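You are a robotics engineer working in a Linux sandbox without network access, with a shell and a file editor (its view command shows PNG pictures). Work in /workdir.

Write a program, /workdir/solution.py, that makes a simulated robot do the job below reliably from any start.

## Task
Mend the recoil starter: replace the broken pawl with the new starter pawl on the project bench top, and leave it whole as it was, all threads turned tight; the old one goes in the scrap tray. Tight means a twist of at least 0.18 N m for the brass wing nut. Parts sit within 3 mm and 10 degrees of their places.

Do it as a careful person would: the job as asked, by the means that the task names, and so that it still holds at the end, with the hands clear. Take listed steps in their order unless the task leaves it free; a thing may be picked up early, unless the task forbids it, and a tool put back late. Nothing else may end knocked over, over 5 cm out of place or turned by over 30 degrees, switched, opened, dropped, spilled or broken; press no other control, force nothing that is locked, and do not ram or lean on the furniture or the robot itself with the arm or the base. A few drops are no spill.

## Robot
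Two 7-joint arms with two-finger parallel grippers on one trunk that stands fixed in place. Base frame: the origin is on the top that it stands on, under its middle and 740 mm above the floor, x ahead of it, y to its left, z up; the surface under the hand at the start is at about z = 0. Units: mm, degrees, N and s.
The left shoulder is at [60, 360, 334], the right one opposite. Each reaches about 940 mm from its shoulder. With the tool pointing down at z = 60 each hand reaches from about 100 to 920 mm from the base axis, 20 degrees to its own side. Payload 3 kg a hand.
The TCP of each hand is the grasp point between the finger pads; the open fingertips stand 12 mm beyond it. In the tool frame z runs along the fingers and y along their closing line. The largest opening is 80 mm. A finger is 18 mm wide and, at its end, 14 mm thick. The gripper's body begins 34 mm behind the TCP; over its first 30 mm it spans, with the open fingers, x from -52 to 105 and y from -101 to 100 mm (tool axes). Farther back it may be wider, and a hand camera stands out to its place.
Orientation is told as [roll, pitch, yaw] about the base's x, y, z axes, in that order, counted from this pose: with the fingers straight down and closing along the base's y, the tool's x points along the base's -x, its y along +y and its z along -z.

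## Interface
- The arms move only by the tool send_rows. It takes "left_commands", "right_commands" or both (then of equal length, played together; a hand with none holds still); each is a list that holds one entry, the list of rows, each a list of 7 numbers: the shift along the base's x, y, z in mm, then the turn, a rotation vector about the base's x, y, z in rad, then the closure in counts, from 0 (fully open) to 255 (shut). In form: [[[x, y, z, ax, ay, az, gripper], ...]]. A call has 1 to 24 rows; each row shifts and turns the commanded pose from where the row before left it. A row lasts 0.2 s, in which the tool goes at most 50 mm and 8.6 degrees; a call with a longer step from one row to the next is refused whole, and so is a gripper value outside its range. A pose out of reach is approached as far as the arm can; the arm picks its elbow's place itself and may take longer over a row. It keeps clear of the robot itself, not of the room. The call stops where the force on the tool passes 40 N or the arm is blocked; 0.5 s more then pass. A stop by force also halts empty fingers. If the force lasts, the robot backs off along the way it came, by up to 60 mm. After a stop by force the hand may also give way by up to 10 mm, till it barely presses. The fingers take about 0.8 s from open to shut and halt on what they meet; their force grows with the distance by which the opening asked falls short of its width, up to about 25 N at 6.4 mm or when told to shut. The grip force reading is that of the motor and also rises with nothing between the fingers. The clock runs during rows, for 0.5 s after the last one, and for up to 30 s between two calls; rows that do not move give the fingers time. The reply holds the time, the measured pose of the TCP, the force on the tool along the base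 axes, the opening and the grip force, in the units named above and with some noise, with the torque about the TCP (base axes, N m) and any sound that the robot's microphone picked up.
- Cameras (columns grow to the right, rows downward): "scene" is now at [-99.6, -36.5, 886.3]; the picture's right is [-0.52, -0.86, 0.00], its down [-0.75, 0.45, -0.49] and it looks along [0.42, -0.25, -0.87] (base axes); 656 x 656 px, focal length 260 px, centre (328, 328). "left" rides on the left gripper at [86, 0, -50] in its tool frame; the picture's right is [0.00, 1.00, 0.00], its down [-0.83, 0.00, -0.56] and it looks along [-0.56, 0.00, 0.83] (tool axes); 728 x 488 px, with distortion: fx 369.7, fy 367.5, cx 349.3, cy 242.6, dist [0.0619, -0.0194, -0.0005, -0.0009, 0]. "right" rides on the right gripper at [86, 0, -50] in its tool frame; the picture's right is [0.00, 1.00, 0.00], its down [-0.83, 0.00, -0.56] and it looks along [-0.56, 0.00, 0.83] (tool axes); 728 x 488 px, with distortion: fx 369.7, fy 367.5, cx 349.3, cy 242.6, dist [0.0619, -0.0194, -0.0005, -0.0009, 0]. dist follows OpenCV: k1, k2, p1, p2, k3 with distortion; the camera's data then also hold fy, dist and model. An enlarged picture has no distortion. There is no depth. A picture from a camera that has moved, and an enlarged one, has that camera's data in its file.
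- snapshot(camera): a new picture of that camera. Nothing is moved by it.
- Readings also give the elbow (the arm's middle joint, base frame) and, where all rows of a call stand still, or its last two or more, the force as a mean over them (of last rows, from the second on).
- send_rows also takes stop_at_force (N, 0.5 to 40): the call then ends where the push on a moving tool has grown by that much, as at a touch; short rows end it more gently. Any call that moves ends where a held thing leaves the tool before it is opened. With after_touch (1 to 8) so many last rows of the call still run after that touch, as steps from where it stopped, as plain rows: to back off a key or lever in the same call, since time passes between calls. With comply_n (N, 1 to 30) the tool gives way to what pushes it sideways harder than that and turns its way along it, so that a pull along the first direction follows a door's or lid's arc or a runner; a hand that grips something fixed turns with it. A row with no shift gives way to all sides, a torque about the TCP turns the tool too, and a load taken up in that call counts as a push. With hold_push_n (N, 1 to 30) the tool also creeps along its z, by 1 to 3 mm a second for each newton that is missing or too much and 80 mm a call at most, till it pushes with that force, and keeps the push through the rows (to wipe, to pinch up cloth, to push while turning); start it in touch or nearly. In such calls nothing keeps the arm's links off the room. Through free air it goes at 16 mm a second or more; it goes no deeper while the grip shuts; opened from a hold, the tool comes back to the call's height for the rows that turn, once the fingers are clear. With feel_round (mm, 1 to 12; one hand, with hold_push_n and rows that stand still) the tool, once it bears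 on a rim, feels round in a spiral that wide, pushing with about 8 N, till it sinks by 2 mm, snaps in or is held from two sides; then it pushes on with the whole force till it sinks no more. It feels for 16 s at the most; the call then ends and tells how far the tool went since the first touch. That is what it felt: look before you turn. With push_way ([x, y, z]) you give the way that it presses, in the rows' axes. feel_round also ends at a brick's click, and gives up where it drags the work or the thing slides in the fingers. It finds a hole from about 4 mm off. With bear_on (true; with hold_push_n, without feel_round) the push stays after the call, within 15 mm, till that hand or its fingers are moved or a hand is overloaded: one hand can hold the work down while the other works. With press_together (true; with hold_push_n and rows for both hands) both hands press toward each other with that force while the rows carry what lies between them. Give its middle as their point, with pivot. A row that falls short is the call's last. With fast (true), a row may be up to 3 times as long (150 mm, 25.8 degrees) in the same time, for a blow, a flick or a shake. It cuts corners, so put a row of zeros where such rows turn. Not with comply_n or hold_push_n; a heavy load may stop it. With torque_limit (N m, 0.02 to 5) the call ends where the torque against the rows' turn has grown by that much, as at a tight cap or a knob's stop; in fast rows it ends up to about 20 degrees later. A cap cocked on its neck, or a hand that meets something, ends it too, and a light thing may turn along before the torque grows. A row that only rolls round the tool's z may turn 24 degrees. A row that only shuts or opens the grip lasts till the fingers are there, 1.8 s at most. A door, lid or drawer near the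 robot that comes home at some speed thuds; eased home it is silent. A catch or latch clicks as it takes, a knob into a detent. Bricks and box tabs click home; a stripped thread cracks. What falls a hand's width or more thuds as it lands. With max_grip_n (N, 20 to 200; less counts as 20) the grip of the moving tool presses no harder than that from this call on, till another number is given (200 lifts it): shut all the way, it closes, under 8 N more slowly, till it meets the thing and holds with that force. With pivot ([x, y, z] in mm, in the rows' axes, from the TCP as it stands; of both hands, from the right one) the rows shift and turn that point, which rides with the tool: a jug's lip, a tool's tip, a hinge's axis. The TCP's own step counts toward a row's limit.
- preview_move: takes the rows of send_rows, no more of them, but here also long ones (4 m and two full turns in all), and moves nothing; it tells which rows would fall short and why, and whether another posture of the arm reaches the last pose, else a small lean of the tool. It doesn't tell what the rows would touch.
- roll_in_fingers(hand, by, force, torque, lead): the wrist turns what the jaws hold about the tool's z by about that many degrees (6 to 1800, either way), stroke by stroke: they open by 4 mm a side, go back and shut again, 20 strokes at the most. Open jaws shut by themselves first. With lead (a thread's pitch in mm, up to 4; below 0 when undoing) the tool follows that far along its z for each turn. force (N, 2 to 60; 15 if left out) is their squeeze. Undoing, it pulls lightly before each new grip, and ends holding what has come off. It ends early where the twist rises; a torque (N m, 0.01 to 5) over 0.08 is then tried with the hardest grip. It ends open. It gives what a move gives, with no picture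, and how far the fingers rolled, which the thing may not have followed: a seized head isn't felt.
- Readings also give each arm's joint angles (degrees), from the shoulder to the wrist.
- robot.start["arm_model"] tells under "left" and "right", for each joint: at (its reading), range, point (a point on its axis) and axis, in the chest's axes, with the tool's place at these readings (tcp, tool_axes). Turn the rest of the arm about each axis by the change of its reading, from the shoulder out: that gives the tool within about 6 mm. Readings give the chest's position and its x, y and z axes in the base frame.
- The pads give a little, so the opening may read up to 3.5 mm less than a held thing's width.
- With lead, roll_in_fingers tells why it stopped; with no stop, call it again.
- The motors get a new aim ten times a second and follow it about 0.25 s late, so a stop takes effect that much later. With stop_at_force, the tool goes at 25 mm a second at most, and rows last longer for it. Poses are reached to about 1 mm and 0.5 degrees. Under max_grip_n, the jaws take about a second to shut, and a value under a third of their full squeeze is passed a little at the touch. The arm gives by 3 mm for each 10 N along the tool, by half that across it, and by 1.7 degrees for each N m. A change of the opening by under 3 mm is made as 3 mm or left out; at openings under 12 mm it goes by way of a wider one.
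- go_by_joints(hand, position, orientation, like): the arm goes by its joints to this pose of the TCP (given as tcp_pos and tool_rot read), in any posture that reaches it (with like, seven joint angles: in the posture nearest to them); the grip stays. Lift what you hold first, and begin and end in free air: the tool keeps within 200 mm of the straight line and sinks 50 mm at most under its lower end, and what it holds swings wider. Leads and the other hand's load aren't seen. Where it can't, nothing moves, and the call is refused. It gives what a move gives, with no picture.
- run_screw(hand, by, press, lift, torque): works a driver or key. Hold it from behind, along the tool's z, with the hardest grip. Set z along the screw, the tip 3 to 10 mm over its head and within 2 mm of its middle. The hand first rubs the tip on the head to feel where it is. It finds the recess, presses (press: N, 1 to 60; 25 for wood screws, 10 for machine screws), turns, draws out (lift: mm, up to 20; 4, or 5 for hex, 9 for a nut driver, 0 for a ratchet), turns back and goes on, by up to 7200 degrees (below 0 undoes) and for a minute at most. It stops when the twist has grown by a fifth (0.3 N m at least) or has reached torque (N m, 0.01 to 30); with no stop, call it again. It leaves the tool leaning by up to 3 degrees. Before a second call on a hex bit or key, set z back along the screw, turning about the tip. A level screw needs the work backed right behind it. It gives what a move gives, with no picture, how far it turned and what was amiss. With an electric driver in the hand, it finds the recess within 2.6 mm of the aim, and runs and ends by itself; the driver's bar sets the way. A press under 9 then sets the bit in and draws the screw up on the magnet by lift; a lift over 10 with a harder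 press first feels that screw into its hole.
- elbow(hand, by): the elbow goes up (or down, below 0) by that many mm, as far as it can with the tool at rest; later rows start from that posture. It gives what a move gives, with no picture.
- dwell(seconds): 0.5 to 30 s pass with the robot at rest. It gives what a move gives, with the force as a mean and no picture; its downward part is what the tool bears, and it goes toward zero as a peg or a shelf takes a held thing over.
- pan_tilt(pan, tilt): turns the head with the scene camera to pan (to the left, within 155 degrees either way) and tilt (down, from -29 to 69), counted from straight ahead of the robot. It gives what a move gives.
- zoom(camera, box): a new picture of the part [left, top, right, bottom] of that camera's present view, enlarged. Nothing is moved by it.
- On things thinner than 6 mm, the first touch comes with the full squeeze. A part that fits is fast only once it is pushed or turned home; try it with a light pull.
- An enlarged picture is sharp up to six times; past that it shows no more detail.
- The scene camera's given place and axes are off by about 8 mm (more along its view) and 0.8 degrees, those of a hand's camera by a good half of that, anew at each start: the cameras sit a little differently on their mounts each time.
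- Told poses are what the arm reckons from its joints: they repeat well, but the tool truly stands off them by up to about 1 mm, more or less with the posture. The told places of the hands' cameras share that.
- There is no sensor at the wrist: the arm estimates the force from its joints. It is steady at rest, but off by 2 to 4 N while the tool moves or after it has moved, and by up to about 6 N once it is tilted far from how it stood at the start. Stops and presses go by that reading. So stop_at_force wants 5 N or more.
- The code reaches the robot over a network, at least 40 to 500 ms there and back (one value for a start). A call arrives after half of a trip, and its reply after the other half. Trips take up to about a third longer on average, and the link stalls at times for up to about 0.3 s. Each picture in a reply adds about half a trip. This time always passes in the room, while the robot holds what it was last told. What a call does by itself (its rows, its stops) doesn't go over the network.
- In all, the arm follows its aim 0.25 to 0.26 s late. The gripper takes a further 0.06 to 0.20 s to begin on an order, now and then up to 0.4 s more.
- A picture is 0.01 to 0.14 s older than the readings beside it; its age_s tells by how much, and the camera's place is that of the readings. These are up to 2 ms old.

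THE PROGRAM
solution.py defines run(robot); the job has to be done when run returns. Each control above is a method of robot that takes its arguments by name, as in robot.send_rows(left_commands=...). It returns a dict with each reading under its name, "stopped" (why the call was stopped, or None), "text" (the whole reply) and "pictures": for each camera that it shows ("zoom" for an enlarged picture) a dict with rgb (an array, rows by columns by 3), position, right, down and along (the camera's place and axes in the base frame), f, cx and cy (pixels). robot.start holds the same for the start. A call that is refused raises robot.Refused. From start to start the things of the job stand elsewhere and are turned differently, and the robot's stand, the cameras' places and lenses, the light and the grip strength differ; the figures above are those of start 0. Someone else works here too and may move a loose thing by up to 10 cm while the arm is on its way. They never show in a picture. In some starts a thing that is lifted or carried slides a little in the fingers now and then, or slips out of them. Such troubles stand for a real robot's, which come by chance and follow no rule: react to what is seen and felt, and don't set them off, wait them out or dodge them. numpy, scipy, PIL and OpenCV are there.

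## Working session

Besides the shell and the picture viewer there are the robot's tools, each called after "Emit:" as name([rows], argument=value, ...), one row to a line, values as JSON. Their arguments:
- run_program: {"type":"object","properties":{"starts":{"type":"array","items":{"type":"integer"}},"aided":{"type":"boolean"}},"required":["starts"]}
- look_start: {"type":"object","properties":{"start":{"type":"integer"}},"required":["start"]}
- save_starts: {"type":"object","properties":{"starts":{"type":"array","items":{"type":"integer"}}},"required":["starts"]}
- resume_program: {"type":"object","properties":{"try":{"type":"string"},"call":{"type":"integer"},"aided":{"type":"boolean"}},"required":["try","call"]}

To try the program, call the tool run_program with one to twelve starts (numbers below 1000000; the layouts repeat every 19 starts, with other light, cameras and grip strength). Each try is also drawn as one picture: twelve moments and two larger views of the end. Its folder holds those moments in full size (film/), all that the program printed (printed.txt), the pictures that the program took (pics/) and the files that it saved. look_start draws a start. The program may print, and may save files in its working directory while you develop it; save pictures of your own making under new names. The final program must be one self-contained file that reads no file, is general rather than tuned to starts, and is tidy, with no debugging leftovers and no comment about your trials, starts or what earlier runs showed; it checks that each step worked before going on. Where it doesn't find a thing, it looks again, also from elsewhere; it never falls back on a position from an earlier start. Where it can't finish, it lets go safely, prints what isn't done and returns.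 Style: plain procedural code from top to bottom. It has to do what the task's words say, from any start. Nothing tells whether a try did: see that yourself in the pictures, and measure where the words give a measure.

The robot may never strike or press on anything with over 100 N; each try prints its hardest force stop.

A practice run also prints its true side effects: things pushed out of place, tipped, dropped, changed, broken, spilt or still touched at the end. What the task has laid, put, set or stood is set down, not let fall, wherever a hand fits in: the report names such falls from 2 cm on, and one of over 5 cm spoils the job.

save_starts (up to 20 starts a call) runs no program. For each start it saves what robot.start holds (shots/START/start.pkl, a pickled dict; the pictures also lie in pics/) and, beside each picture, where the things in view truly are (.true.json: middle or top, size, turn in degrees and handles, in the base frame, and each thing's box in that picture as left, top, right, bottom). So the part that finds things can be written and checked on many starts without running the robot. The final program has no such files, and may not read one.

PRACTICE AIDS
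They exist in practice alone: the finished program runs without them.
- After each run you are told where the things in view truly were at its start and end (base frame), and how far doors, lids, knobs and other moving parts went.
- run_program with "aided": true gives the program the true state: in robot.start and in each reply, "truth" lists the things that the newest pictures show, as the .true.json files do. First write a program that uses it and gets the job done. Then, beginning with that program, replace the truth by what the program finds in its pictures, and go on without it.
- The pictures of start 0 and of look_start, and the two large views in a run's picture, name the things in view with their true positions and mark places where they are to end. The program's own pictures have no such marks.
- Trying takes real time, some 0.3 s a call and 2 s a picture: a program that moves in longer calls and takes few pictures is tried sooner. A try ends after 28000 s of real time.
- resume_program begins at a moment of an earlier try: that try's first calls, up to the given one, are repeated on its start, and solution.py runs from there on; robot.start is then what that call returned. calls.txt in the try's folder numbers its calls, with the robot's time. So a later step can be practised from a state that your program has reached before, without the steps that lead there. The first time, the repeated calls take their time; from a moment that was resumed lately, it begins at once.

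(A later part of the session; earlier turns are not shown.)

```bash
cd /workdir && cat src/50_find.py src/60_handle.py src/80_job.py
```

```text
# ---------------------------------------------------------------- finding things

SURE, CERTAIN = 0.55, 0.7
LOOSELY = (3, 3, 2, 8, 6, 6), (2.5, 1.5, 1.5, 1, 0.6, 0.6)
LOOKOUTS = {"left": [(320, -130, 250, -70), (300, -220, 250, -10), (240, -60, 220, -60), (330, -100, 220, -150),
                     (250, 20, 220, -190)],
            "right": [(420, -400, 220, -20), (380, -300, 220, -30), (450, -520, 220, 20), (290, -230, 220, 80)]}


def starter_shape(job, without=None):
    """The starter with the parts that are on it now."""
    shape = HOUSING + SPINDLE + [piece for seat in SEATS for piece in placed(PIN_AND_RIBS, seat)]
    for name, pose in job["on"].items():
        if name != without:
            shape = shape + placed(PARTS[name]["shape"], pose)
    return shape


def behind(view, shape, pose):
    """The view with a shape at a pose counted among what hides other things."""
    return dict(view, screens=view["screens"] + placed(shape, np.linalg.inv(view["frame"]) @ pose))


def look_past_load(job, hand):
    view = look(job, hand)
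    if job["held"][hand]:
        name, held = job["held"][hand]
        view = behind(view, PARTS[name]["shape"], view["hand"] @ held)
    return view


def look_closely(job, hand, name, pose, margin):
    view = look(job, hand, middle_of(name, pose), PARTS[name]["size"] + margin)
    return behind(view, starter_shape(job), job["starter"])


def views_from_above(job, hand):
    """Go from lookout to lookout; yields each view, and the place on the bench in its middle."""
    for lookout in LOOKOUTS[hand]:
        here = hand_pose(job, hand)
        move(job, hand, raised(here, max(0, 200 - here[2, 3])))
        travel(job, hand, pose_at(*lookout))
        view = look_past_load(job, hand)
        yield view, pose_at(*carry_points(view["hand"], [100, 0, 0])[:2], 0)


def survey_starter(job):
    for view, ahead in views_from_above(job, "left"):
        _, pose = locate(view, RIM, ahead, 240, 0, (8, 8, 4))
        _, pose = locate_in_depth(view, RIM, pose, 12, 0)
        score, pose = locate(view, HOUSING, pose, 4, 180, (8, 8, 4, 5))
        if score > SURE:
            job["starter"] = pose_at(*pose[:2, 3], 0, yaw_of(pose))
            return
    raise Unfinished("the starter can't be found")


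def calibrate_on_starter(job):
    """Look at the starter from several sides, to learn its place and that of the left camera on its hand."""
    for _ in range(3):
        survey_starter(job)
        x, y = job["starter"][:2, 3]
        travel(job, "left", pose_at(x, y, 190, -60))
        set_elbow(job, "left")
        views = [look(job, "left")]
        for dx, dy, z, yaw in (-10, 45, 135, -5), (35, -20, 135, -60), (-15, 30, 135, -120), (0, 0, 130, -185):
            travel(job, "left", pose_at(x + dx, y + dy, z, yaw))
            views.append(look(job, "left"))
        shape = HOUSING + placed(PLATE[:1], job["on"]["guide plate"])
        score, mount, pose = calibrate(views, shape, job["starter"])
        if score > CERTAIN:
            job["mount"]["left"], job["starter"] = mount, pose
            return
    raise Unfinished("the starter can't be made out")


def see_starter(job):
    """Note where the starter stands now, from where the left hand is. Returns the view, or None
    if it had to be sought from elsewhere."""
    view = look_past_load(job, "left")
    _, pose = locate(view, RIM, job["starter"], 14, 0)
    score, pose = locate(view, HOUSING, pose, 2, 8)
    if score < CERTAIN:
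        survey_starter(job)
        return None
    _, job["starter"] = refine([view], starter_shape(job, "wing nut"), pose, (2, 2, 0.5, 2), (1, 0.6, 0.6))
    return view


def survey_tray(job):
    for view, ahead in views_from_above(job, "right"):
        _, pose = locate(view, TRAY, ahead, 180, 90, (8, 8, 4, 5))
        score, pose = locate_in_depth(view, TRAY, pose, 12, 3)
        if score > SURE:
            job["tray"] = pose_at(*pose[:2, 3], 0, yaw_of(pose))
            return
    raise Unfinished("the scrap tray can't be found")


def calibrate_on_tray(job):
    """Look at the tray from several sides, to learn its place and that of the right camera on its hand."""
    for _ in range(3):
        survey_tray(job)
        x, y = job["tray"][:2, 3]
        views = []
        for dx, dy, z, yaw in (0, 0, 170, 0), (-20, -20, 130, 70), (10, 20, 130, -70):
            travel(job, "right", pose_at(x + dx, y + dy, z, yaw))
            views.append(look(job, "right"))
        score, mount, pose = calibrate(views, TRAY, job["tray"])
        if score > SURE:
            job["mount"]["right"], job["tray"] = mount, pose
            return
    raise Unfinished("the scrap tray can't be made out")


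def lying(name, pose, rest, level):
    """A part's pose when it rests in a given way on a level, with its middle over that of another pose."""
    rested = pose_at(0, 0, 0, yaw_of(pose), rest)
    points = points_of(name, rested)
    return shifted(rested, [*(middle_of(name, pose) - points.mean(0))[:2], level - points[:, 2].min()])


def turns_of(name, rest):
    return PARTS[name]["period"] / 2 if rest == UPRIGHT else 180


def levels(job):
    """What a loose part may come to lie on: its height, and from and to what distance from the stud it is found."""
    top = [(NUT_Z, 0, 35), (THREAD_Z, 0, 8)] if "guide plate" in job["on"] else [(PLATE_Z, 0, 30)]
    return [(0, 70, np.inf), (12, 70, np.inf), (20, 70, 170), (REEL_Z, 0, 80)] + top


def other_things(job, name):
    """The shape, in the base frame, of the starter and of all the parts but one."""
    return placed(starter_shape(job, name), job["starter"]) + [
        piece for other, pose in job["at"].items() if other != name for piece in placed(PARTS[other]["shape"], pose)]


def without_others(job, view, name):
    """The view with the edges of the other things struck out, so that none of them passes for a part."""
    back = np.linalg.inv(view["frame"])
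    points, pixels, _, _ = outline_in(view, other_things(job, name), back)
    struck = np.zeros(view["rgb"].shape[:2], np.uint8)
    for pixel, depth in zip(pixels.astype(int).tolist(), carry_points(back, points)[:, 2]):
        cv2.circle(struck, pixel, int(1.2 * view["lens"][0] / depth + 1), 1, -1)
    return dict(view, struck=struck)


def match_part(job, view, name, near, radius):
    """The agreement and the pose of a part's best match along the line of sight to a pose,
    on whatever and in whichever way it may lie."""
    shape, middle, trials = PARTS[name]["shape"], pose_at(*middle_of(name, near)), []
    view = without_others(job, view, name)
    for level, inner, outer in levels(job):
        shift = (along_sight(view, middle, level + 7) - middle)[:2, 3]
        if inner - radius < np.hypot(*((middle - job["starter"])[:2, 3] + shift)) < outer + radius:
            for rest in PARTS[name]["rests"]:
                pose = lying(name, shifted(near, shift), rest, level)
                trials += candidates(view, shape, pose, radius, turns_of(name, rest))[:1]
    trials.sort(key=lambda match: -match[0])
    flat = best_of([refine([view], shape, pose) for _, pose in trials[:6]], near)
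    leaning = best_of([refine([view], shape, pose, *LOOSELY) for _, pose in trials[:4]], near)
    return leaning if leaning[0] > flat[0] + 0.08 else flat


def see_part(job, hand, name):
    """Look closely for a part where it is thought to be, and note its pose; True if it is there."""
    part, near = PARTS[name], job["at"][name]
    view = look_closely(job, hand, name, near, 12)
    score, pose = locate(view, part["shape"], near, 12, min(30, part["period"] / 2))
    if score < CERTAIN:
        other, elsewhere = match_part(job, view, name, near, 12)
        if other > score + 0.05:
            score, pose = other, elsewhere
    if score > SURE:
        job["at"][name] = pose
    return score > SURE


def scan(job, hand, name, view, near):
    """The best match of a part far around a pose: likely places are picked in a wide view and enlarged."""
    shape, view, best, seen = PARTS[name]["shape"], without_others(job, view, name), (0.0, near), []
    areas = [(near, 6, 180), (shifted(near, (job["starter"] - near)[:2, 3]), 58, 70)]
    for rests in PARTS[name]["rests"][:1], PARTS[name]["rests"][1:]:
        hints = [hint for rest in rests for middle, level, radius in areas
                 for hint in candidates(view, shape, lying(name, middle, rest, level), radius, turns_of(name, rest))]
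        for _, hint in sorted(hints, key=lambda match: -match[0])[:4 * len(rests)]:
            place = along_sight(view, hint, 0)[:2, 3]
            if best[0] < CERTAIN and all(np.hypot(*(place - other)) > 12 for other in seen):
                seen.append(place)
                match = match_part(job, look_closely(job, hand, name, hint, 18), name, hint, 10)
                best = best_of([best, match], near)
        if best[0] > CERTAIN:
            break
    return best


def seek(job, hand, name):
    """Look for a loose part from above, from one side after another and then farther afield; note its pose."""
    near, matches = job["at"][name], []
    for turn in 35, -85, 80:
        goal = pose_at(*near[:2, 3], 190, MIDDLE_YAW[hand] + turn) @ pose_at(-20, 0, 0)
        if in_reach(job, hand, goal):
            travel(job, hand, goal, 80)
            matches.append(scan(job, hand, name, look(job, hand), near))
            if matches[-1][0] > CERTAIN:
                break
    else:
        for view, ahead in views_from_above(job, hand):
            matches.append(scan(job, hand, name, view, shifted(near, (ahead - near)[:2, 3])))
            if matches[-1][0] > CERTAIN:
                break
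    score, job["at"][name] = best_of(matches, near)
    if score < SURE:
        raise Unfinished(f"the {name} can't be found")


def match_held(view, name, pose):
    """The agreement and the pose of a part that may have slid or swung in the fingers from a pose."""
    shape, trials = PARTS[name]["shape"], [pose]
    for swing in 0, -12, 12:
        swung = view["hand"] @ pose_at(0, 0, -7, 0, (0, swing, 0)) @ pose_at(0, 0, 7) @ np.linalg.inv(view["hand"])
        trials += [trial for _, trial in candidates(view, shape, swung @ pose, 8, min(30, PARTS[name]["period"]))[:1]]
    return best_of([refine([view], shape, trial, *LOOSELY) for trial in trials], pose)


def see_held(job, hand):
    """Note how the part lies in the fingers; False if it can't be made out there."""
    name, held = job["held"][hand]
    if not holding(job, hand):
        return False
    pose = hand_pose(job, hand) @ held
    score, pose = match_held(look_closely(job, hand, name, pose, 6), name, pose)
    if score > SURE:
        job["held"][hand] = name, np.linalg.inv(hand_pose(job, hand)) @ pose
    return score > SURE
# ---------------------------------------------------------------- taking and placing parts
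# A grasp is the hand's pose, the opening on the way there, and the width at which the jaws meet the part.

EASY_YAW = {"left": -85.0, "right": 25.0}
WRIST_RANGE, STROKE = (-205.0, 15.0), (-200.0, -20.0)
TIPPING_LEAN = 56.0


def grid(*axes):
    return np.array(np.meshgrid(*axes)).reshape(3, -1).T


FINGER = grid(np.linspace(-10, 10, 7), np.linspace(-1, 15, 6), [-13, -7, 0, 8])
GRIPPER = np.vstack([grid(np.linspace(-105, 48, 20), np.linspace(-100, 100, 26), 33),
                     grid(48, np.linspace(-100, 100, 26), np.linspace(40, 110, 9)),
                     grid(55, np.linspace(-50, 50, 13), np.linspace(120, 240, 15))])


def within_wrist_range(yaw):
    return WRIST_RANGE[0] < nearest_angle(yaw, MIDDLE_YAW["left"]) < WRIST_RANGE[1]


def proper_grasp(hand, name, pose):
    """The grasp on an upright part with which it can be put in its place, turned the way that suits the wrist."""
    part, easy = PARTS[name], EASY_YAW[hand]
    goal = pose @ part["grasp"]
    yaw = nearest_angle(yaw_of(goal), easy, 180) if part["period"] else easy
    return pose_at(*goal[:3, 3], yaw), part["opening"], part["across"]


def grasp_across(name, pose, yaw, tips):
    """A grasp over the middle of a part, however it lies, with the fingertips at a height."""
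    goal = pose_at(*middle_of(name, pose)[:2], tips + 12, yaw)
    x, y, _ = carry_points(np.linalg.inv(goal), points_of(name, pose)).T
    y = y[abs(x) < 10]
    return goal @ pose_at(0, (y.min() + y.max()) / 2, 0), min(80, np.ptp(y) + 13), np.ptp(y)


def tipping_yaw(pose, near):
    """The hand's yaw at which leaning it forward tips a fallen part toward upright."""
    if tilt_of(pose) > 165:
        return nearest_angle(yaw_of(pose), near, 180)
    return nearest_angle(np.degrees(np.arctan2(-pose[1, 2], -pose[0, 2])), near)


def clashes(things, goal, opening):
    """How many points of the gripper and its open fingers would lie in the things."""
    finger = FINGER + (0, opening / 2, 0)
    points = carry_points(goal, np.vstack([finger, finger * (1, -1, 1), GRIPPER]))
    return sum(((points @ piece["planes"][:, :3].T + piece["planes"][:, 3]).max(1) < 0).sum()
               for piece in things if "planes" in piece)


def choose_grasp(job, hand, name):
    """The best grasp on a loose part that has room and is in reach: the proper one, or that for tipping it
    upright, or else a narrow and low one."""
    pose, things = job["at"][name], other_things(job, name)
    heights = points_of(name, pose)[:, 2]
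    tips = np.linspace(heights.min() + 1.5, heights.mean() - 1, 3)
    wanted = []
    if tilt_of(pose) < 10:
        goal, opening, across = proper_grasp(hand, name, pose)
        wanted = [(goal @ pose_at(0, 0, 0, turn), opening, across) for turn in (0, 180)
                  if abs(nearest_angle(yaw_of(goal) + turn - MIDDLE_YAW[hand], 0)) < 150]
    elif hand == "left" and tilt_of(pose) > 35 and within_wrist_range(tipping_yaw(pose, EASY_YAW[hand])):
        wanted = [grasp_across(name, pose, tipping_yaw(pose, EASY_YAW[hand]), tips[0])]
    for grasp in wanted:
        if not clashes(things, *grasp[:2]) and in_reach(job, hand, grasp[0]):
            return grasp

    def cost(grasp):
        goal, opening, across = grasp
        strain = max(0, abs(nearest_angle(yaw_of(goal) - MIDDLE_YAW[hand], 0)) - 100)
        return 5 * clashes(things, goal, opening) + goal[2, 3] + across + strain

    grasps = [min((grasp_across(name, pose, MIDDLE_YAW[hand] + turn, tip) for tip in tips), key=cost)
              for turn in range(-150, 151, 10)]
    for grasp in sorted(grasps, key=cost):
        if in_reach(job, hand, grasp[0]):
            return grasp
    raise OutOfReach(f"the {name} is out of the {hand} hand's reach")


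def close_on(job, hand, name, pose, grasp):
    """Come down round a part that lies at a pose and shut the jaws; True if they have it."""
    goal, opening, across = grasp
    move(job, hand, raised(goal, max(16, (hand_pose(job, hand) - goal)[2, 3])), raised(goal, 16), width=opening)
    settle(job, hand, raised(goal, 16), 0.6)
    if lower(job, hand, goal[2, 3]) < 2.5 and abs(grip(job, hand, 0) - across) < 3.5:
        job["held"][hand] = name, np.linalg.inv(hand_pose(job, hand)) @ pose
        return True
    grip(job, hand, opening)
    move(job, hand, raised(hand_pose(job, hand), 30))
    return False


def lift_off(job, hand):
    """Draw the held part gently up, clear of any pin or stud; True unless it is held back."""
    name, _ = job["held"][hand]
    top = hand_pose(job, hand)[2, 3] + PARTS[name]["lift"]
    for _ in range(2):
        count = int(top - hand_pose(job, hand)[2, 3]) + 1
        if not send(job, hand, [[0, 0, 1, 0, 0, 0]] * count + [STILL], stop_at_force=6) or not holding(job, hand):
            job["on"].pop(name, None)
            job["at"].pop(name, None)
            return True
    return False


def open_jaws(job, hand):
    name, _ = job["held"][hand]
    job["held"][hand] = None
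    grip(job, hand, min(80, max(PARTS[name]["opening"], job["now"][hand + "_width"] + 12)))
    here = hand_pose(job, hand)
    move(job, hand, raised(here, 10), raised(pose_at(*here[:3, 3], yaw_of(here)), 35))


def let_go(job, hand):
    """Open the jaws, rise clear and see where the part lies now, also if it had slipped out before."""
    name, held = job["held"][hand]
    job["at"][name], kept = hand_pose(job, hand) @ held, holding(job, hand)
    open_jaws(job, hand)
    if not (kept and see_part(job, hand, name)):
        seek(job, hand, name)


def pick_up(job, hand, name):
    """Take a loose part from wherever it lies."""
    for _ in range(6):
        goal, opening, _ = choose_grasp(job, hand, name)
        travel(job, hand, raised(goal, 40), opening)
        if not see_part(job, hand, name):
            seek(job, hand, name)
        elif close_on(job, hand, name, job["at"][name], choose_grasp(job, hand, name)):
            if lift_off(job, hand) and holding(job, hand):
                return
            let_go(job, hand)
    raise Unfinished(f"the {name} can't be picked up")


def free_spots(job, name):
    """Clear places on the bench between the arms, those near the starter first."""
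    spots = grid(range(180, 281, 10), range(-100, 71, 10), 0)
    spots = spots[np.hypot(*(spots[:, :2] - LEFT_BASE).T) > 365]

    def distance(pose):
        return np.hypot(*(spots[:, :2] - pose[:2, 3]).T)

    room = np.minimum(distance(job["starter"]) - 180, distance(job["board"]) - 110)
    for other, pose in job["at"].items():
        room = np.minimum(room, distance(pose) - PARTS[other]["size"] - PARTS[name]["size"] - 30)
    return spots[np.argsort(0.01 * distance(job["starter"]) - np.minimum(room, 0))[:25]]


def hand_on(job, hand, place, yaw, lean=0.0):
    """The hand's pose over a place at which the lowest point of its load or of itself comes down on it."""
    name, held = job["held"][hand]
    goal = pose_at(*place, yaw, (0, lean, 0))
    points = np.vstack([points_of(name, held), [(-9, 0, -12), (9, 0, -12), (52, 0, 34)]])
    return raised(goal, place[2] - carry_points(goal, points)[:, 2].min())


def set_down(job, hand, goal):
    """Lower the held part till it bears and let go of it; True if it stayed in the fingers till then."""
    over = pose_at(*goal[:2, 3], goal[2, 3] + 12 + tilt_of(goal), yaw_of(goal))
    if holding(job, hand) and travel(job, hand, over) and tilt_of(goal) > 1:
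        move(job, hand, raised(goal, 40), raised(goal, 15))
    if holding(job, hand):
        lower(job, hand, goal[2, 3] - 3)
    kept = holding(job, hand)
    let_go(job, hand)
    return kept


def set_aside(job, yaw=EASY_YAW["left"], lean=0.0):
    """Put what the left hand holds on a clear place of the bench, fetching it again if it slips out."""
    name, _ = job["held"]["left"]
    for _ in range(6):
        things = other_things(job, name)
        goals = [hand_on(job, "left", spot, yaw, lean) for spot in free_spots(job, name)]
        if set_down(job, "left", min(goals, key=lambda goal: clashes(things, goal, PARTS[name]["opening"]))):
            return
        pick_up(job, "left", name)
        lean = 0.0
    raise Unfinished(f"the {name} keeps slipping out of the fingers")


def set_right(job):
    """Put a badly held part down so that it can be taken better: one that has fallen over is tipped
    toward upright, or turned so that it can be tipped next time."""
    _, held = job["held"]["left"]
    turn = tipping_yaw(held, 0)
    if tilt_of(held) < 35:
        set_aside(job)
    elif abs(turn) < 25:
        set_aside(job, lean=TIPPING_LEAN)
    else:
        set_aside(job, np.clip(MIDDLE_YAW["left"] - turn, *STROKE))


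def hover_over(job, goal_of):
    """Bring the left hand to a pose that depends on the starter's, and see that the starter is there.
    False if the hand lost what it held."""
    for _ in range(4):
        if not travel(job, "left", goal_of(job["starter"])):
            return False
        before = job["starter"]
        if see_starter(job) and np.linalg.norm((job["starter"] - before)[:3, 3]) < 8:
            return True
    raise Unfinished("the starter can't be made out")


def take_off(job, name):
    """Lift a part off the starter and stand it on the bench."""
    def grasp(starter):
        return proper_grasp("left", name, starter @ job["on"][name])

    for _ in range(4):
        grip(job, "left", PARTS[name]["opening"])
        hover_over(job, lambda starter: raised(grasp(starter)[0], 48))
        if close_on(job, "left", name, job["starter"] @ job["on"][name], grasp(job["starter"])):
            if lift_off(job, "left"):
                set_aside(job)
                return
            open_jaws(job, "left")
    raise Unfinished(f"the {name} won't come off")


def hand_for(job, pose):
    """The left hand's pose that brings the held part to a pose."""
    name, held = job["held"]["left"]
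    if tilt_of(held) < 2.5:
        held = pose_at(*carry_points(held, [0, 0, 5]), yaw_of(held)) @ pose_at(0, 0, -5)
    if PARTS[name]["period"] < 360:
        yaw = yaw_of(pose @ np.linalg.inv(held))
        pose = pose @ pose_at(0, 0, 0, nearest_angle(yaw, np.mean(STROKE), 180) - yaw)
    return pose @ np.linalg.inv(held)


def held_properly(job):
    """See whether the part in the left hand lies near enough to its proper grasp to be put in its place."""
    if not see_held(job, "left"):
        return False
    name, held = job["held"]["left"]
    off = held @ PARTS[name]["grasp"]
    return (tilt_of(off) < 8 and np.hypot(*off[:2, 3]) < 7 and -7 < off[2, 3] < 2.5
            and abs(job["now"]["left_width"] - PARTS[name]["across"]) < 4)


def lower_onto(job, home):
    """Carry the held part over its pin or stud and lower it there; True if it went all the way down."""
    name, _ = job["held"]["left"]
    lift = PARTS[name]["lift"] - (home[2, 3] - NUT_Z if name == "wing nut" else 0)

    def above(starter, by):
        return raised(hand_for(job, starter @ home), by)

    for _ in range(3):
        if not hover_over(job, lambda starter: above(starter, max(lift + 8, 90 - home[2, 3]))):
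            return False
        if move(job, "left", above(job["starter"], lift + 4)) or not held_properly(job):
            return False
        settle(job, "left", above(job["starter"], lift))
        if lower(job, "left", above(job["starter"], -1.5)[2, 3]) < 3 or not holding(job, "left"):
            return True
        move(job, "left", raised(hand_pose(job, "left"), lift))
    return False


def put_on(job, name, home):
    """Fetch a loose part and fit it at a pose on the starter. Where it lies badly in the fingers,
    it is set down and taken anew."""
    for _ in range(14):
        pick_up(job, "left", name)
        proper = held_properly(job)
        if proper and not within_wrist_range(yaw_of(hand_for(job, job["starter"] @ home))):
            set_aside(job, WRIST_RANGE[1])
        elif (proper and lower_onto(job, home)) or not holding(job, "left"):
            let_go(job, "left")
        else:
            set_right(job)
        off = np.linalg.inv(job["starter"] @ home) @ job["at"][name]
        turn = abs(yaw_of(off)) if PARTS[name]["period"] == 360 else 0
        if np.linalg.norm(off[:3, 3]) < 2.5 and max(tilt_of(off), turn) < 7:
            job["on"][name] = home @ pose_at(0, 0, 0, yaw_of(off))
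            del job["at"][name]
            return
    raise Unfinished(f"the {name} won't go on")
# ---------------------------------------------------------------- the job

RIGHT_REST = pose_at(430, -620, 350)
RIGHT_ASIDE = [339, -765, 352], [0, 0, 14], [17, -25, -65, 125, -25, 70, -50]
RIGHT_READY = [430, -620, 350], [0, 0, 0], [-35, -15, 0, 135, 0, 60, -35]
LEFT_REST = [pose_at(250, 0, 300, -60), pose_at(230, 180, 500, -45)]


def make_room_for_left(job):
    travel(job, "right", RIGHT_REST)
    go_by_joints(job, "right", *RIGHT_ASIDE)


def make_room_for_right(job):
    travel(job, "left", LEFT_REST[0])
    move(job, "left", LEFT_REST[1])
    go_by_joints(job, "right", *RIGHT_READY)


def find_the_things(job):
    make_room_for_left(job)
    move(job, "left", pose_at(350, -120, hand_pose(job, "left")[2, 3]))
    calibrate_on_starter(job)
    job["at"]["new pawl"] = pose_at(230, -100, 12)
    seek(job, "left", "new pawl")
    job["board"] = job["at"]["new pawl"]


def open_the_starter(job):
    unscrew_nut(job)
    take_off(job, "guide plate")


def swap_the_pawl(job):
    """See which of the two pawls is the broken one, take it out and put the new one in its seat."""
    for turn in 90, 50, 130:
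        hover_over(job, lambda starter: pose_at(*starter[:2, 3], 122, nearest_angle(yaw_of(starter) + turn, -95, 180)))
        view = behind(look(job, "left", carry_points(job["starter"], [0, 0, 55]), 36), SPINDLE, job["starter"])
        leads = [refine([view], STUMP, job["starter"] @ seat, (0.5, 0.5, 0.3, 2))[0]
                 - refine([view], PAWL, job["starter"] @ seat, (0.5, 0.5, 0.3, 2))[0] for seat in SEATS]
        if min(leads) < -0.05 and max(leads) > 0.05:
            break
    else:
        raise Unfinished("the broken pawl can't be told from the sound one")
    seat = SEATS[np.argmax(leads)]
    job["on"].update({"broken pawl": seat, "sound pawl": SEATS[np.argmin(leads)]})
    take_off(job, "broken pawl")
    put_on(job, "new pawl", seat)


def close_the_starter(job):
    put_on(job, "guide plate", pose_at(0, 0, PLATE_Z))
    put_on(job, "wing nut", pose_at(0, 0, THREAD_Z, 38))
    screw_nut_down(job)


def hover_over_tray(job):
    """Bring the right hand over the tray and see that it is there; False if the hand lost what it held."""
    for _ in range(4):
        if not travel(job, "right", pose_at(*job["tray"][:2, 3], 85, 0) @ pose_at(-15, 0, 0)):
            return False
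        score, pose = locate(look_past_load(job, "right"), TRAY, job["tray"], 20, 10)
        if score > SURE:
            job["tray"] = pose
            return True
        survey_tray(job)
    raise Unfinished("the scrap tray can't be made out")


def scrap_the_broken_pawl(job):
    """The left arm makes room, and the right one, which reaches the tray, lays the broken pawl in it."""
    name = "broken pawl"
    make_room_for_right(job)
    calibrate_on_tray(job)
    for _ in range(6):
        try:
            pick_up(job, "right", name)
        except OutOfReach:
            make_room_for_left(job)
            move(job, "left", LEFT_REST[0])
            pick_up(job, "left", name)
            set_aside(job)
            make_room_for_right(job)
            continue
        if hover_over_tray(job):
            set_down(job, "right", hand_on(job, "right", (*job["tray"][:2, 3], 4), 0))
        else:
            let_go(job, "right")
        x, y, z = carry_points(np.linalg.inv(job["tray"]), middle_of(name, job["at"][name]))
        if abs(x) < 65 and abs(y) < 50 and z < 25:
            move(job, "right", raised(hand_pose(job, "right"), 100))
            return
    raise Unfinished("the broken pawl won't stay in the scrap tray")


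def stand_back(job):
    """Lay down whatever is still in a hand, and raise the hands."""
    for hand in "left", "right":
        if holding(job, hand):
            lower(job, hand, 14)
        grip(job, hand, min(80, job["now"][hand + "_width"] + 14))
        here = hand_pose(job, hand)
        move(job, hand, raised(here, max(0, 200 - here[2, 3])))


def run(robot):
    job = {"robot": robot, "now": robot.start, "starter": np.eye(4), "tray": None, "board": None, "twists": [],
           "mount": {"left": MOUNT, "right": MOUNT}, "width": {"left": 80, "right": 80},
           "lens": {hand: make_view(robot.start["pictures"][hand], MOUNT) for hand in ("left", "right")},
           "held": {"left": None, "right": None}, "at": {},
           "on": {"guide plate": pose_at(0, 0, PLATE_Z), "wing nut": pose_at(0, 0, NUT_Z)}}
    steps = [find_the_things, open_the_starter, swap_the_pawl, close_the_starter, scrap_the_broken_pawl]
    for number, step in enumerate(steps):
        try:
            step(job)
        except (Unfinished, robot.Refused) as reason:
            left_over = ", ".join(later.__name__.replace("_", " ") for later in steps[number:])
            print(f"Stopped, as {reason}. Not done: {left_over}.")
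            stand_back(job)
            return
    print("Done: the new pawl is in, the starter is closed and the broken pawl lies in the scrap tray.")
```

```bash
cd /workdir && ls runs | tail -70 | tr '\n' ' '; echo; for r in $(ls -d runs/0{19,20,21,22,23,24}_start* 2>/dev/null); do echo -n "$r: "; grep -oE "el \[[-0-9.]+" $r/log.txt | awk -F'[' '{if($2>m)m=$2} END{printf "max elbow x %s ", m}'; echo "leant $(grep -c leant $r/log.txt) short $(grep -c 'out of reach' $r/log.txt) sends $(grep -c 'send#' $r/log.txt)"; done
```

```text
002_start4 003_start4 004_start4 005_start4 006_start0 006_start11 006_start15 006_start16 006_start8 006_start9 007_start4 008_start4 009_start4 010_start4 011_start4 012_start4 013_start4 014_start4 015_start4 016_start4 017_start0 017_start1 017_start2 018_start0 018_start1 019_start0 020_start19 020_start22 020_start23 020_start29 020_start30 020_start33 020_start34 020_start35 021_start19 021_start23 021_start29 021_start30 021_start33 021_start34 022_start29 023_start0 024_start12 024_start19 024_start29 024_start3 024_start33 024_start5 024_start6 024_start7 
runs/019_start0: max elbow x 289.1 leant 1 short 5 sends 50
runs/020_start19: max elbow x 269.0 leant 0 short 0 sends 287
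runs/020_start22: max elbow x 270.9 leant 0 short 0 sends 283
runs/020_start23: max elbow x 216.9 leant 0 short 0 sends 21
runs/020_start29: max elbow x 195.0 leant 0 short 0 sends 21
runs/020_start30: max elbow x 237.0 leant 0 short 0 sends 21
runs/020_start33: max elbow x 258.0 leant 0 short 0 sends 293
runs/020_start34: max elbow x 268.8 leant 0 short 0 sends 289
runs/020_start35: max elbow x 299.9 leant 0 short 0 sends 302
runs/021_start19: max elbow x 219.1 leant 0 short 0 sends 321
runs/021_start23: max elbow x 242.9 leant 0 short 0 sends 285
runs/021_start29: max elbow x 222.0 leant 0 short 3 sends 291
runs/021_start30: max elbow x 276.9 leant 0 short 0 sends 296
runs/021_start33: max elbow x 224.1 leant 0 short 0 sends 131
runs/021_start34: max elbow x 242.2 leant 0 short 0 sends 286
runs/022_start29: max elbow x  leant  short  sends 
runs/023_start0: max elbow x  leant  short  sends 
runs/024_start12: max elbow x 253.0 leant 0 short 0 sends 279
runs/024_start19: max elbow x 293.0 leant 10 short 20 sends 118
runs/024_start29: max elbow x 236.9 leant 0 short 0 sends 321
runs/024_start3: max elbow x 239.2 leant 0 short 0 sends 300
runs/024_start33: max elbow x 236.1 leant 0 short 0 sends 291
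runs/024_start5: max elbow x 242.0 leant 0 short 0 sends 285
runs/024_start6: max elbow x 285.8 leant 0 short 0 sends 284
runs/024_start7: max elbow x 253.0 leant 0 short 0 sends 286grep: runs/022_start29/log.txt: No such file or directory
grep: runs/022_start29/log.txt: No such file or directory
grep: runs/022_start29/log.txt: No such file or directory
grep: runs/022_start29/log.txt: No such file or directory
grep: runs/023_start0/log.txt: No such file or directory
grep: runs/023_start0/log.txt: No such file or directory
grep: runs/023_start0/log.txt: No such file or directory
grep: runs/023_start0/log.txt: No such file or directory
```

```bash
cd /workdir && cat dev/dbg.py; cat src/30_vision.py src/32_search.py src/35_camera.py
```

```text
# ---- development helpers
import pickle, functools
np.set_printoptions(precision=2, suppress=True, linewidth=200)
N = [0, 0, 0]
LOG = open('log.txt', 'w')
def log(*a): print('  ' * N[2] + ' '.join(map(str, a)), file=LOG, flush=True)
def pp(p):
    return '(%.1f %.1f %.1f|%.1f t%.1f)' % (*p[:3, 3], yaw_of(p), np.degrees(np.arccos(np.clip(p[2, 2], -1, 1))))
def fmt(a):
    if isinstance(a, np.ndarray) and a.shape == (4, 4): return pp(a)
    if isinstance(a, dict): return 'v%s' % a['n'] if 'n' in a else ''
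    if isinstance(a, (list, tuple)):
        if a and isinstance(a[0], dict) and 'points' in a[0]: return next((k for k, v in globals().items() if v is a and k.isupper()), 'shape')
        return '[' + ' '.join(fmt(x) for x in a[:6]) + ']'
    if isinstance(a, float): return '%.2f' % a
    if callable(a): return ''
    return str(a)
_look = look
def look(job, hand, at=None, half=0.0):
    v = _look(job, hand, at, half)
    N[0] += 1; v['n'] = N[0]
    cv2.imwrite('v%03d.png' % N[0], v['rgb'][:, :, ::-1])
    pickle.dump(dict(hand=v['hand'], side=hand, mount=job['mount'][hand], lens=v['lens'], dist=v['dist'], width=job['now'][hand + '_width'], truth=job['now'].get('truth'),
                     job={k: job[k] for k in ('starter', 'on', 'at', 'held')}), open('v%03d.pkl' % N[0], 'wb'))
    log('look v%d' % N[0], hand, pp(v['hand']))
    return v
SEEN = {}
_send = send
def send(job, hand, rows, width=None, **o):
    s = _send(job, hand, rows, width, **o); r = job['now']
    extra = [l for l in r['text'].split('\n') if l.strip() and not any(l.startswith(k) for k in ('left_', 'right_', 'clock', 'chest', 'head pan', 'stops so far', 'left joints', 'right joints', 'hardest press'))]
    log('send#%d' % N[1], hand[0], len(rows), 't', r['clock'], r[hand + '_tcp_pos'], r[hand + '_tool_rot'], 'F', r[hand + '_contact_force'], 'Tz', r[hand + '_torque'][2], 'w', r[hand + '_width'], 'q3', r[hand + '_joint angles'][2], 'el', r[hand + '_elbow'], ('!! ' + ' / '.join(extra)[:200]) if extra else '')
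    for t in r.get('truth') or []:
        if 'tilt' not in t or 'centre' not in t or 'yaw' not in t: continue
        key = t['name']; val = (t['centre'], t['yaw'], t['tilt'])
        old = SEEN.setdefault(key, [])
        if not any(np.abs(np.subtract(o[0], val[0])).max() < 2.5 and abs(nearest_angle(o[1] - val[1], 0)) < 3 and abs(o[2] - val[2]) < 3 for o in old[-(2 if key == 'starter pawl' else 1):]):
            old.append(val); log('      TRUTH', key, *val)
    return s
def traced(f, quiet=False):
    @functools.wraps(f)
    def g(*a, **k):
        args = ' '.join(x for x in map(fmt, a) if x)
        if not quiet: log('>', f.__name__, args)
        N[2] += 1
        try: r = f(*a, **k)
        finally: N[2] -= 1
        extra = ''
        if f.__name__ == 'see_held' and r: extra = pp(a[0]['held'][a[1]][1])
        if f.__name__ == 'see_starter': extra = pp(a[0]['starter'])
        if f.__name__ == 'see_nut': extra = pp(a[0]['on']['wing nut'])
        if f.__name__ == 'see_part' and r: extra = pp(a[0]['at'][a[2]])
        if f.__name__ == 'seek': extra = pp(a[0]['at'][a[2]])
        if quiet or r is not None or extra: log('<', f.__name__, args if quiet else '', '=', fmt(r), extra)
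        return r
    return g
for n in 'survey_starter calibrate_on_starter see_starter see_part seek see_held close_on let_go pick_up set_down lift_off take_off put_on see_nut grip_nut release_nut wind_till_tight survey_tray calibrate_on_tray hover_over_tray set_elbow unscrew_nut screw_nut_down stand_up go_by_joints set_aside lower_onto held_properly set_right stand_back'.split():
    if n in globals(): globals()[n] = traced(globals()[n])
for n in 'locate locate_in_depth calibrate lower in_reach match_part match_held scan choose_grasp'.split(): globals()[n] = traced(globals()[n], True)
_refine = refine
def refine(views, shape, pose, *a):
    r = _refine(views, shape, pose, *a)
    if not {sys._getframe(1).f_back.f_code.co_name, sys._getframe(1).f_code.co_name} & {'locate', 'locate_in_depth', 'match_part', 'match_held'}: log('  refine', fmt(views), fmt(shape), pp(pose), '->', '%.2f' % r[0], pp(r[1]))
    return r
import sys
def stage(f):
    @functools.wraps(f)
    def g(job):
        pickle.dump({k: v for k, v in job.items() if k not in ('robot', 'now', 'lens')}, open('state_%s.pkl' % f.__name__, 'wb'))
        log('=====', f.__name__, 'after call', N[1]); return f(job)
    return g
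for n in 'find_the_things open_the_starter swap_the_pawl close_the_starter scrap_the_broken_pawl'.split(): globals()[n] = stage(globals()[n])
class Counting:
    def __init__(self, robot): self._r = robot
    def __getattr__(self, k):
        a = getattr(self._r, k)
        if k in ('start', 'Refused'): return a
        def g(**kw):
            N[1] += 1
            return a(**kw)
        return g
_run = run
def run(robot):
    log(list(robot.start)); _run(Counting(robot))
# ---------------------------------------------------------------- pictures

def make_view(picture, frame, screens=()):
    """A picture with its camera's pose in the base frame, and the solids that stand before the lens."""
    tone = np.log(picture["rgb"].astype(np.float32) + 30)
    view = {"rgb": picture["rgb"], "frame": frame, "screens": list(screens),
            "lens": (picture["f"], picture.get("fy", picture["f"]), picture["cx"], picture["cy"]),
            "dist": picture.get("dist", np.zeros(5)), "tone": cv2.GaussianBlur(tone, (0, 0), 0.8)}
    view["field"], view["floor"] = edge_field(cv2.GaussianBlur(tone, (0, 0), 1.2))
    return view


def edge_field(tone, valid=None):
    """Edge direction per pixel as a doubled angle, of length near 1 on an edge and near 0 elsewhere."""
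    gx = cv2.Sobel(tone, cv2.CV_32F, 1, 0, scale=0.125)
    gy = cv2.Sobel(tone, cv2.CV_32F, 0, 1, scale=0.125)
    xx, yy, xy = (gx * gx).sum(2), (gy * gy).sum(2), (gx * gy).sum(2)
    valid = np.ones(xx.shape, bool) if valid is None else valid
    floor = np.clip(3 * np.sqrt(np.median((xx + yy)[valid])), 0.015, 0.06)
    return np.dstack([xx - yy, 2 * xy]) * (valid / (xx + yy + floor ** 2)).astype(np.float32)[..., None], floor


def to_pixels(view, points):
    """Pixels of points that are given in the camera's frame; far outside for what the lens can't see."""
    x, y = (points[:, :2] / np.maximum(points[:, 2:], 1e-3)).T
    k1, k2, p1, p2, k3 = view["dist"]
    r2 = np.minimum(x * x + y * y, 2.5)
    gain = 1 + r2 * (k1 + r2 * (k2 + r2 * k3))
    x, y = np.clip(x, -3, 3), np.clip(y, -3, 3)
    fx, fy, cx, cy = view["lens"]
    return np.c_[cx + fx * (x * gain + 2 * p1 * x * y + p2 * (r2 + 2 * x * x)),
                 cy + fy * (y * gain + 2 * p2 * x * y + p1 * (r2 + 2 * y * y))]


def sample(image, pixels):
    pixels = pixels.astype(np.float32)
    return cv2.remap(image, pixels[..., 0], pixels[..., 1], cv2.INTER_LINEAR, borderMode=cv2.BORDER_REPLICATE)


def in_picture(view, pixels, margin=3):
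    """Which pixels lie in the picture, and not on a place that has been struck out."""
    height, width = view["rgb"].shape[:2]
    inside = ((pixels >= margin) & (pixels < [width - margin, height - margin])).all(-1)
    if "struck" in view:
        columns, rows = np.moveaxis(np.where(inside[..., None], pixels, 0).astype(int), -1, 0)
        inside &= view["struck"][rows, columns] == 0
    return inside


def outline_in(view, shape, pose):
    """Visible edge points of a shape at a pose in the camera's frame, their pixels and normals,
    and the share of the shape's outline that the picture holds."""
    back = np.linalg.inv(pose)
    whole = len(edges_seen(shape, back[:3, 3])[0]) if view["screens"] else 0
    points, ways = edges_seen(shape, back[:3, 3], placed(view["screens"], back))
    pixels = to_pixels(view, carry_points(pose, points))
    along = to_pixels(view, carry_points(pose, points + 0.1 * ways)) - pixels
    normals = np.c_[-along[:, 1], along[:, 0]] / (np.linalg.norm(along, axis=1)[:, None] + 1e-9)
    inside = in_picture(view, pixels)
    return points[inside], pixels[inside], normals[inside], inside.sum() / max(whole, len(points), 1)


def agreement(view, shape, pose):
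    """How well the picture's edges bear out a shape at a pose in the base frame: 0 not at all, 1 wholly."""
    _, pixels, normals, share = outline_in(view, shape, np.linalg.inv(view["frame"]) @ pose)
    if len(pixels) < 10:
        return 0.0
    doubled = np.c_[normals[:, 0] ** 2 - normals[:, 1] ** 2, 2 * normals[:, 0] * normals[:, 1]]
    slack = 0.15 * view["lens"][0] / np.linalg.norm(view["frame"][:3, 3] - pose[:3, 3])
    across = pixels[:, None] + normals[:, None] * np.array([-slack, 0, slack])[:, None]
    return float((sample(view["field"], across) * doubled[:, None]).sum(2).max(1).mean() * min(1, share / 0.6))


def nearest_edges(view, pixels, normals, reach):
    """For each pixel, the distance along its normal to the likeliest edge within reach, and a weight."""
    steps = np.arange(-reach - 1, reach + 1.01, 0.5)
    across = pixels[:, None] + normals[:, None] * steps[:, None]
    beside = 1.2 * np.c_[normals[:, 1], -normals[:, 0]][:, None]
    profile = sum(sample(view["tone"], across + k * beside) for k in (-1, 0, 1)) / 3
    slope = np.linalg.norm(profile[:, 2:] - profile[:, :-2], axis=2)
    before, middle, after, steps = slope[:, :-2], slope[:, 1:-1], slope[:, 2:], steps[2:-2]
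    strength = middle / (middle + 2 * view["floor"]) * ((middle >= before) & (middle > after))
    best = (strength * np.exp(-(steps / reach) ** 2)).argmax(1)
    before, middle, after, strength = (a[np.arange(len(best)), best] for a in (before, middle, after, strength))
    fine = np.clip(0.25 * (before - after) / np.minimum(before - 2 * middle + after, -1e-9), -0.25, 0.25)
    return steps[best] + fine, np.where(middle > 0.7 * view["floor"], strength, 0)


def fit_edges(terms, guess, spread, reaches, start=None):
    """Fit numbers so that shapes lie on the edges in pictures.

    terms(numbers) lists (view, shape, pose in that camera's frame); spread is how far
    each number may plausibly lie from its guess; reaches are the search widths in mm."""
    guess, spread = np.array(guess, float), np.array(spread, float)
    numbers = np.array(guess if start is None else start, float)
    for reach in reaches:
        marks = []
        for view, shape, pose in terms(numbers):
            points, pixels, normals, _ = outline_in(view, shape, pose)
            if len(points) < 5:
                marks.append(None)
                continue
            per_mm = view["lens"][0] / np.median(carry_points(pose, points)[:, 2])
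            width = max(2.0, np.round(reach * per_mm))
            offset, weight = nearest_edges(view, pixels, normals, width)
            marks.append((points, pixels + offset[:, None] * normals, normals, weight, width, per_mm))
        if not any(marks):
            break

        def misses(values):
            return np.concatenate([((to_pixels(view, carry_points(pose, mark[0])) - mark[1]) * mark[2]).sum(1)
                                   for (view, _, pose), mark in zip(terms(values), marks) if mark])

        weight, width, per_mm = (np.concatenate([np.broadcast_to(mark[k], len(mark[0])) for mark in marks if mark])
                                 for k in (3, 4, 5))
        miss = misses(numbers)
        slopes = np.stack([misses(numbers + step) - miss for step in np.eye(len(guess)) * 1e-3], 1) * 1e3
        change = np.zeros(len(guess))
        for _ in range(6):
            trust = weight / (1 + ((miss + slopes @ change) / (0.35 * width)) ** 2) ** 2
            trust /= (0.5 + 0.4 * per_mm) ** 2
            change = np.linalg.solve(slopes.T @ (trust[:, None] * slopes) + np.diag(spread ** -2.0),
                                     -slopes.T @ (trust * miss) - (numbers - guess) / spread ** 2)
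        numbers += change
    return numbers
def shifted(pose, numbers):
    """A pose shifted and turned by up to six numbers: x, y, z, yaw and two tilts, in the base frame's axes."""
    x, y, z, yaw, roll, pitch = np.pad(numbers, (0, 6 - len(numbers)))
    moved = pose_at(0, 0, 0, yaw, (roll, pitch, 0)) @ pose
    moved[:3, 3] = pose[:3, 3] + (x, y, z)
    return moved


def refine(views, shape, pose, spread=(5, 5, 0.5, 8), reaches=(2.5, 1.5, 1.0, 0.6, 0.6)):
    """How well a shape fits the views near a given pose, and the pose at which it fits best."""
    backs = [np.linalg.inv(view["frame"]) for view in views]

    def terms(numbers):
        return [(view, shape, back @ shifted(pose, numbers)) for view, back in zip(views, backs)]

    pose = shifted(pose, fit_edges(terms, np.zeros(len(spread)), spread, reaches))
    return np.mean([agreement(view, shape, pose) for view in views]), pose


def candidates(view, shape, pose, radius, turn):
    """Slide a shape over the level it lies on, by up to radius and turned by up to turn either way.
    Returns the best match of each patch as (score, pose), the best first."""
    eye, back, middle = view["frame"][:3, 3], np.linalg.inv(view["frame"]), pose[:3, 3]
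    points = carry_points(pose, joined(shape)["points"])
    level, size = np.median(points[:, 2]), np.hypot(*(points - middle)[:, :2].T).max()
    grain = max(1.0, size / 70)
    patches = int(np.ceil(radius / max(0.15 * (eye[2] - level), 15)))
    side, pad = int(2 * radius / patches / grain) + 1, int((1.1 * size + 15) / grain)
    cells = (np.arange(patches * side + 2 * pad) - pad - patches * side // 2) * grain
    xs, ys = np.meshgrid(middle[0] + cells, middle[1] + cells)
    pixels = to_pixels(view, carry_points(back, np.c_[xs.ravel(), ys.ravel(), np.full(xs.size, level)]))
    pixels = pixels.reshape(*xs.shape, 2)
    valid = in_picture(view, pixels)
    if not valid.any():
        return []
    blur = max(0.3, 0.4 * grain * view["lens"][0] / np.linalg.norm(eye - middle))
    tone = sample(cv2.GaussianBlur(view["tone"], (0, 0), blur), pixels)
    field, _ = edge_field(cv2.GaussianBlur(tone, (0, 0), 0.7), valid)
    steps = int(np.radians(turn) * size / (2 * grain) + 0.5)
    found = []
    for row, column in np.ndindex(patches, patches):
        shift = cells[np.array([column, row]) * side + pad + side // 2]
        patch = field[row * side:(row + 1) * side + 2 * pad, column * side:(column + 1) * side + 2 * pad]
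        if np.linalg.norm(shift) > radius + side * grain / 2 or not patch[pad:-pad, pad:-pad].any():
            continue
        best = (0.0, pose)
        for yaw in np.arange(-steps, steps + 1) * turn / max(steps, 1):
            trial = shifted(pose, [*shift, 0, yaw])
            points, ways = edges_seen(shape, carry_points(np.linalg.inv(trial), eye))
            rays = [carry_points(trial, ends) - eye for ends in (points, points + 0.1 * ways)]
            here, next_ = ((eye + ray * (level - eye[2]) / ray[:, 2:] - trial[:3, 3])[:, :2] for ray in rays)
            across = 2 * np.arctan2(*(next_ - here).T[::-1]) + np.pi
            cell = np.clip(np.round(here / grain).astype(int) + pad, 0, 2 * pad)
            stencil = np.zeros((2 * pad + 1, 2 * pad + 1, 2), np.float32)
            np.add.at(stencil, (cell[:, 1], cell[:, 0]), np.c_[np.cos(across), np.sin(across)] / len(cell))
            _, score, _, peak = cv2.minMaxLoc(cv2.matchTemplate(patch, stencil, cv2.TM_CCORR))
            if score > best[0]:
                best = (score, shifted(trial, (np.array(peak) - side // 2) * grain))
        found.append(best)
    return sorted(found, key=lambda match: -match[0])


def best_of(matches, otherwise):
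    return max(matches, key=lambda match: match[0], default=(0.0, otherwise))


def locate(view, shape, pose, radius, turn, spread=(5, 5, 0.5, 8)):
    """The agreement and the pose of a shape's best match within a radius and a turn of a pose."""
    trials = candidates(view, shape, pose, radius, turn)[:3]
    return best_of([refine([view], shape, trial, spread) for _, trial in trials], pose)


def along_sight(view, pose, height):
    """A pose slid along the line of sight to another height."""
    ray = pose[:3, 3] - view["frame"][:3, 3]
    return shifted(pose, ray * (height - pose[2, 3]) / ray[2])


def locate_in_depth(view, shape, pose, radius, turn):
    """Like locate, for a thing on the bench and a camera whose height is only roughly known."""
    trials = [trial for height in range(-18, 19, 3)
              for trial in candidates(view, shape, along_sight(view, pose, height), radius, turn)[:1]]
    trials.sort(key=lambda match: -match[0])
    return best_of([refine([view], shape, trial, (5, 5, 3, 5)) for _, trial in trials[:4]], pose)
MOUNT = pose_at(-86, 0, 50, 90, (145.77, 0, 0))


def fingers_at(width):
    finger = [box(-9.5, 9.5, width / 2 - 0.3, width / 2 + 15, -12.5, 12, 50),
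              box(-12, 12, width / 2 + 4, width / 2 + 60, 2, 60, 50)]
    return finger + placed(finger, pose_at(0, 0, 0, 180))


def look(job, hand, at=None, half=0.0):
    """A view from a hand's camera; with a point, enlarged to that many mm either side of it."""
    mount = job["mount"][hand]
    frame = hand_pose(job, hand) @ mount
    if at is None:
        picture = job["robot"].snapshot(camera=hand)["pictures"][hand]
    else:
        lens = job["lens"][hand]
        point = carry_points(np.linalg.inv(frame), [at])
        size = np.array(lens["rgb"].shape[1::-1])
        reach = size / 2 * np.clip(half * lens["lens"][0] / max(point[0, 2], 1) / (size[1] / 2), 1 / 6, 1)
        middle = np.clip(to_pixels(lens, point)[0], reach, size - reach)
        corners = [int(round(v)) for v in (*(middle - reach), *(middle + reach))]
        picture = job["robot"].zoom(camera=hand, box=corners)["pictures"]["zoom"]
    view = make_view(picture, frame, placed(fingers_at(job["now"][hand + "_width"]), np.linalg.inv(mount)))
    view["hand"] = hand_pose(job, hand)
    return view


def calibrate(views, shape, pose):
    """Fit the camera's place on the hand and a thing's place on the bench to views from several sides.
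    Returns the poorest agreement among the views, the camera's mount and the thing's pose."""
    rows, places = [], []
    for view in views:
        view["frame"] = view["hand"] @ MOUNT
        score, seen = locate_in_depth(view, shape, pose, 26, 2)
        rows.append(score ** 4 * np.c_[np.eye(3)[:, :2], -view["frame"][:3, :3]])
        places.append(score ** 4 * seen[:3, 3])
    x, y, *offset = np.linalg.lstsq(np.vstack(rows), np.concatenate(places), rcond=None)[0]
    pose = pose_at(x, y, 0, yaw_of(pose))

    def mount(n):
        return MOUNT @ pose_at(*n[:3], 0, n[3:6])

    def terms(n):
        return [(view, shape, np.linalg.inv(view["hand"] @ mount(n)) @ shifted(pose, [n[6], n[7], 0, n[8]]))
                for view in views]

    numbers = fit_edges(terms, [0] * 9, [6, 6, 6, 0.5, 0.5, 0.5, 10, 10, 5], (2, 1.5, 1.5, 1, 1, 0.6, 0.6),
                        offset + [0] * 6)
    pose = shifted(pose, [numbers[6], numbers[7], 0, numbers[8]])
    score = min(agreement(dict(view, frame=view["hand"] @ mount(numbers)), shape, pose) for view in views)
    return score, mount(numbers), pose
```

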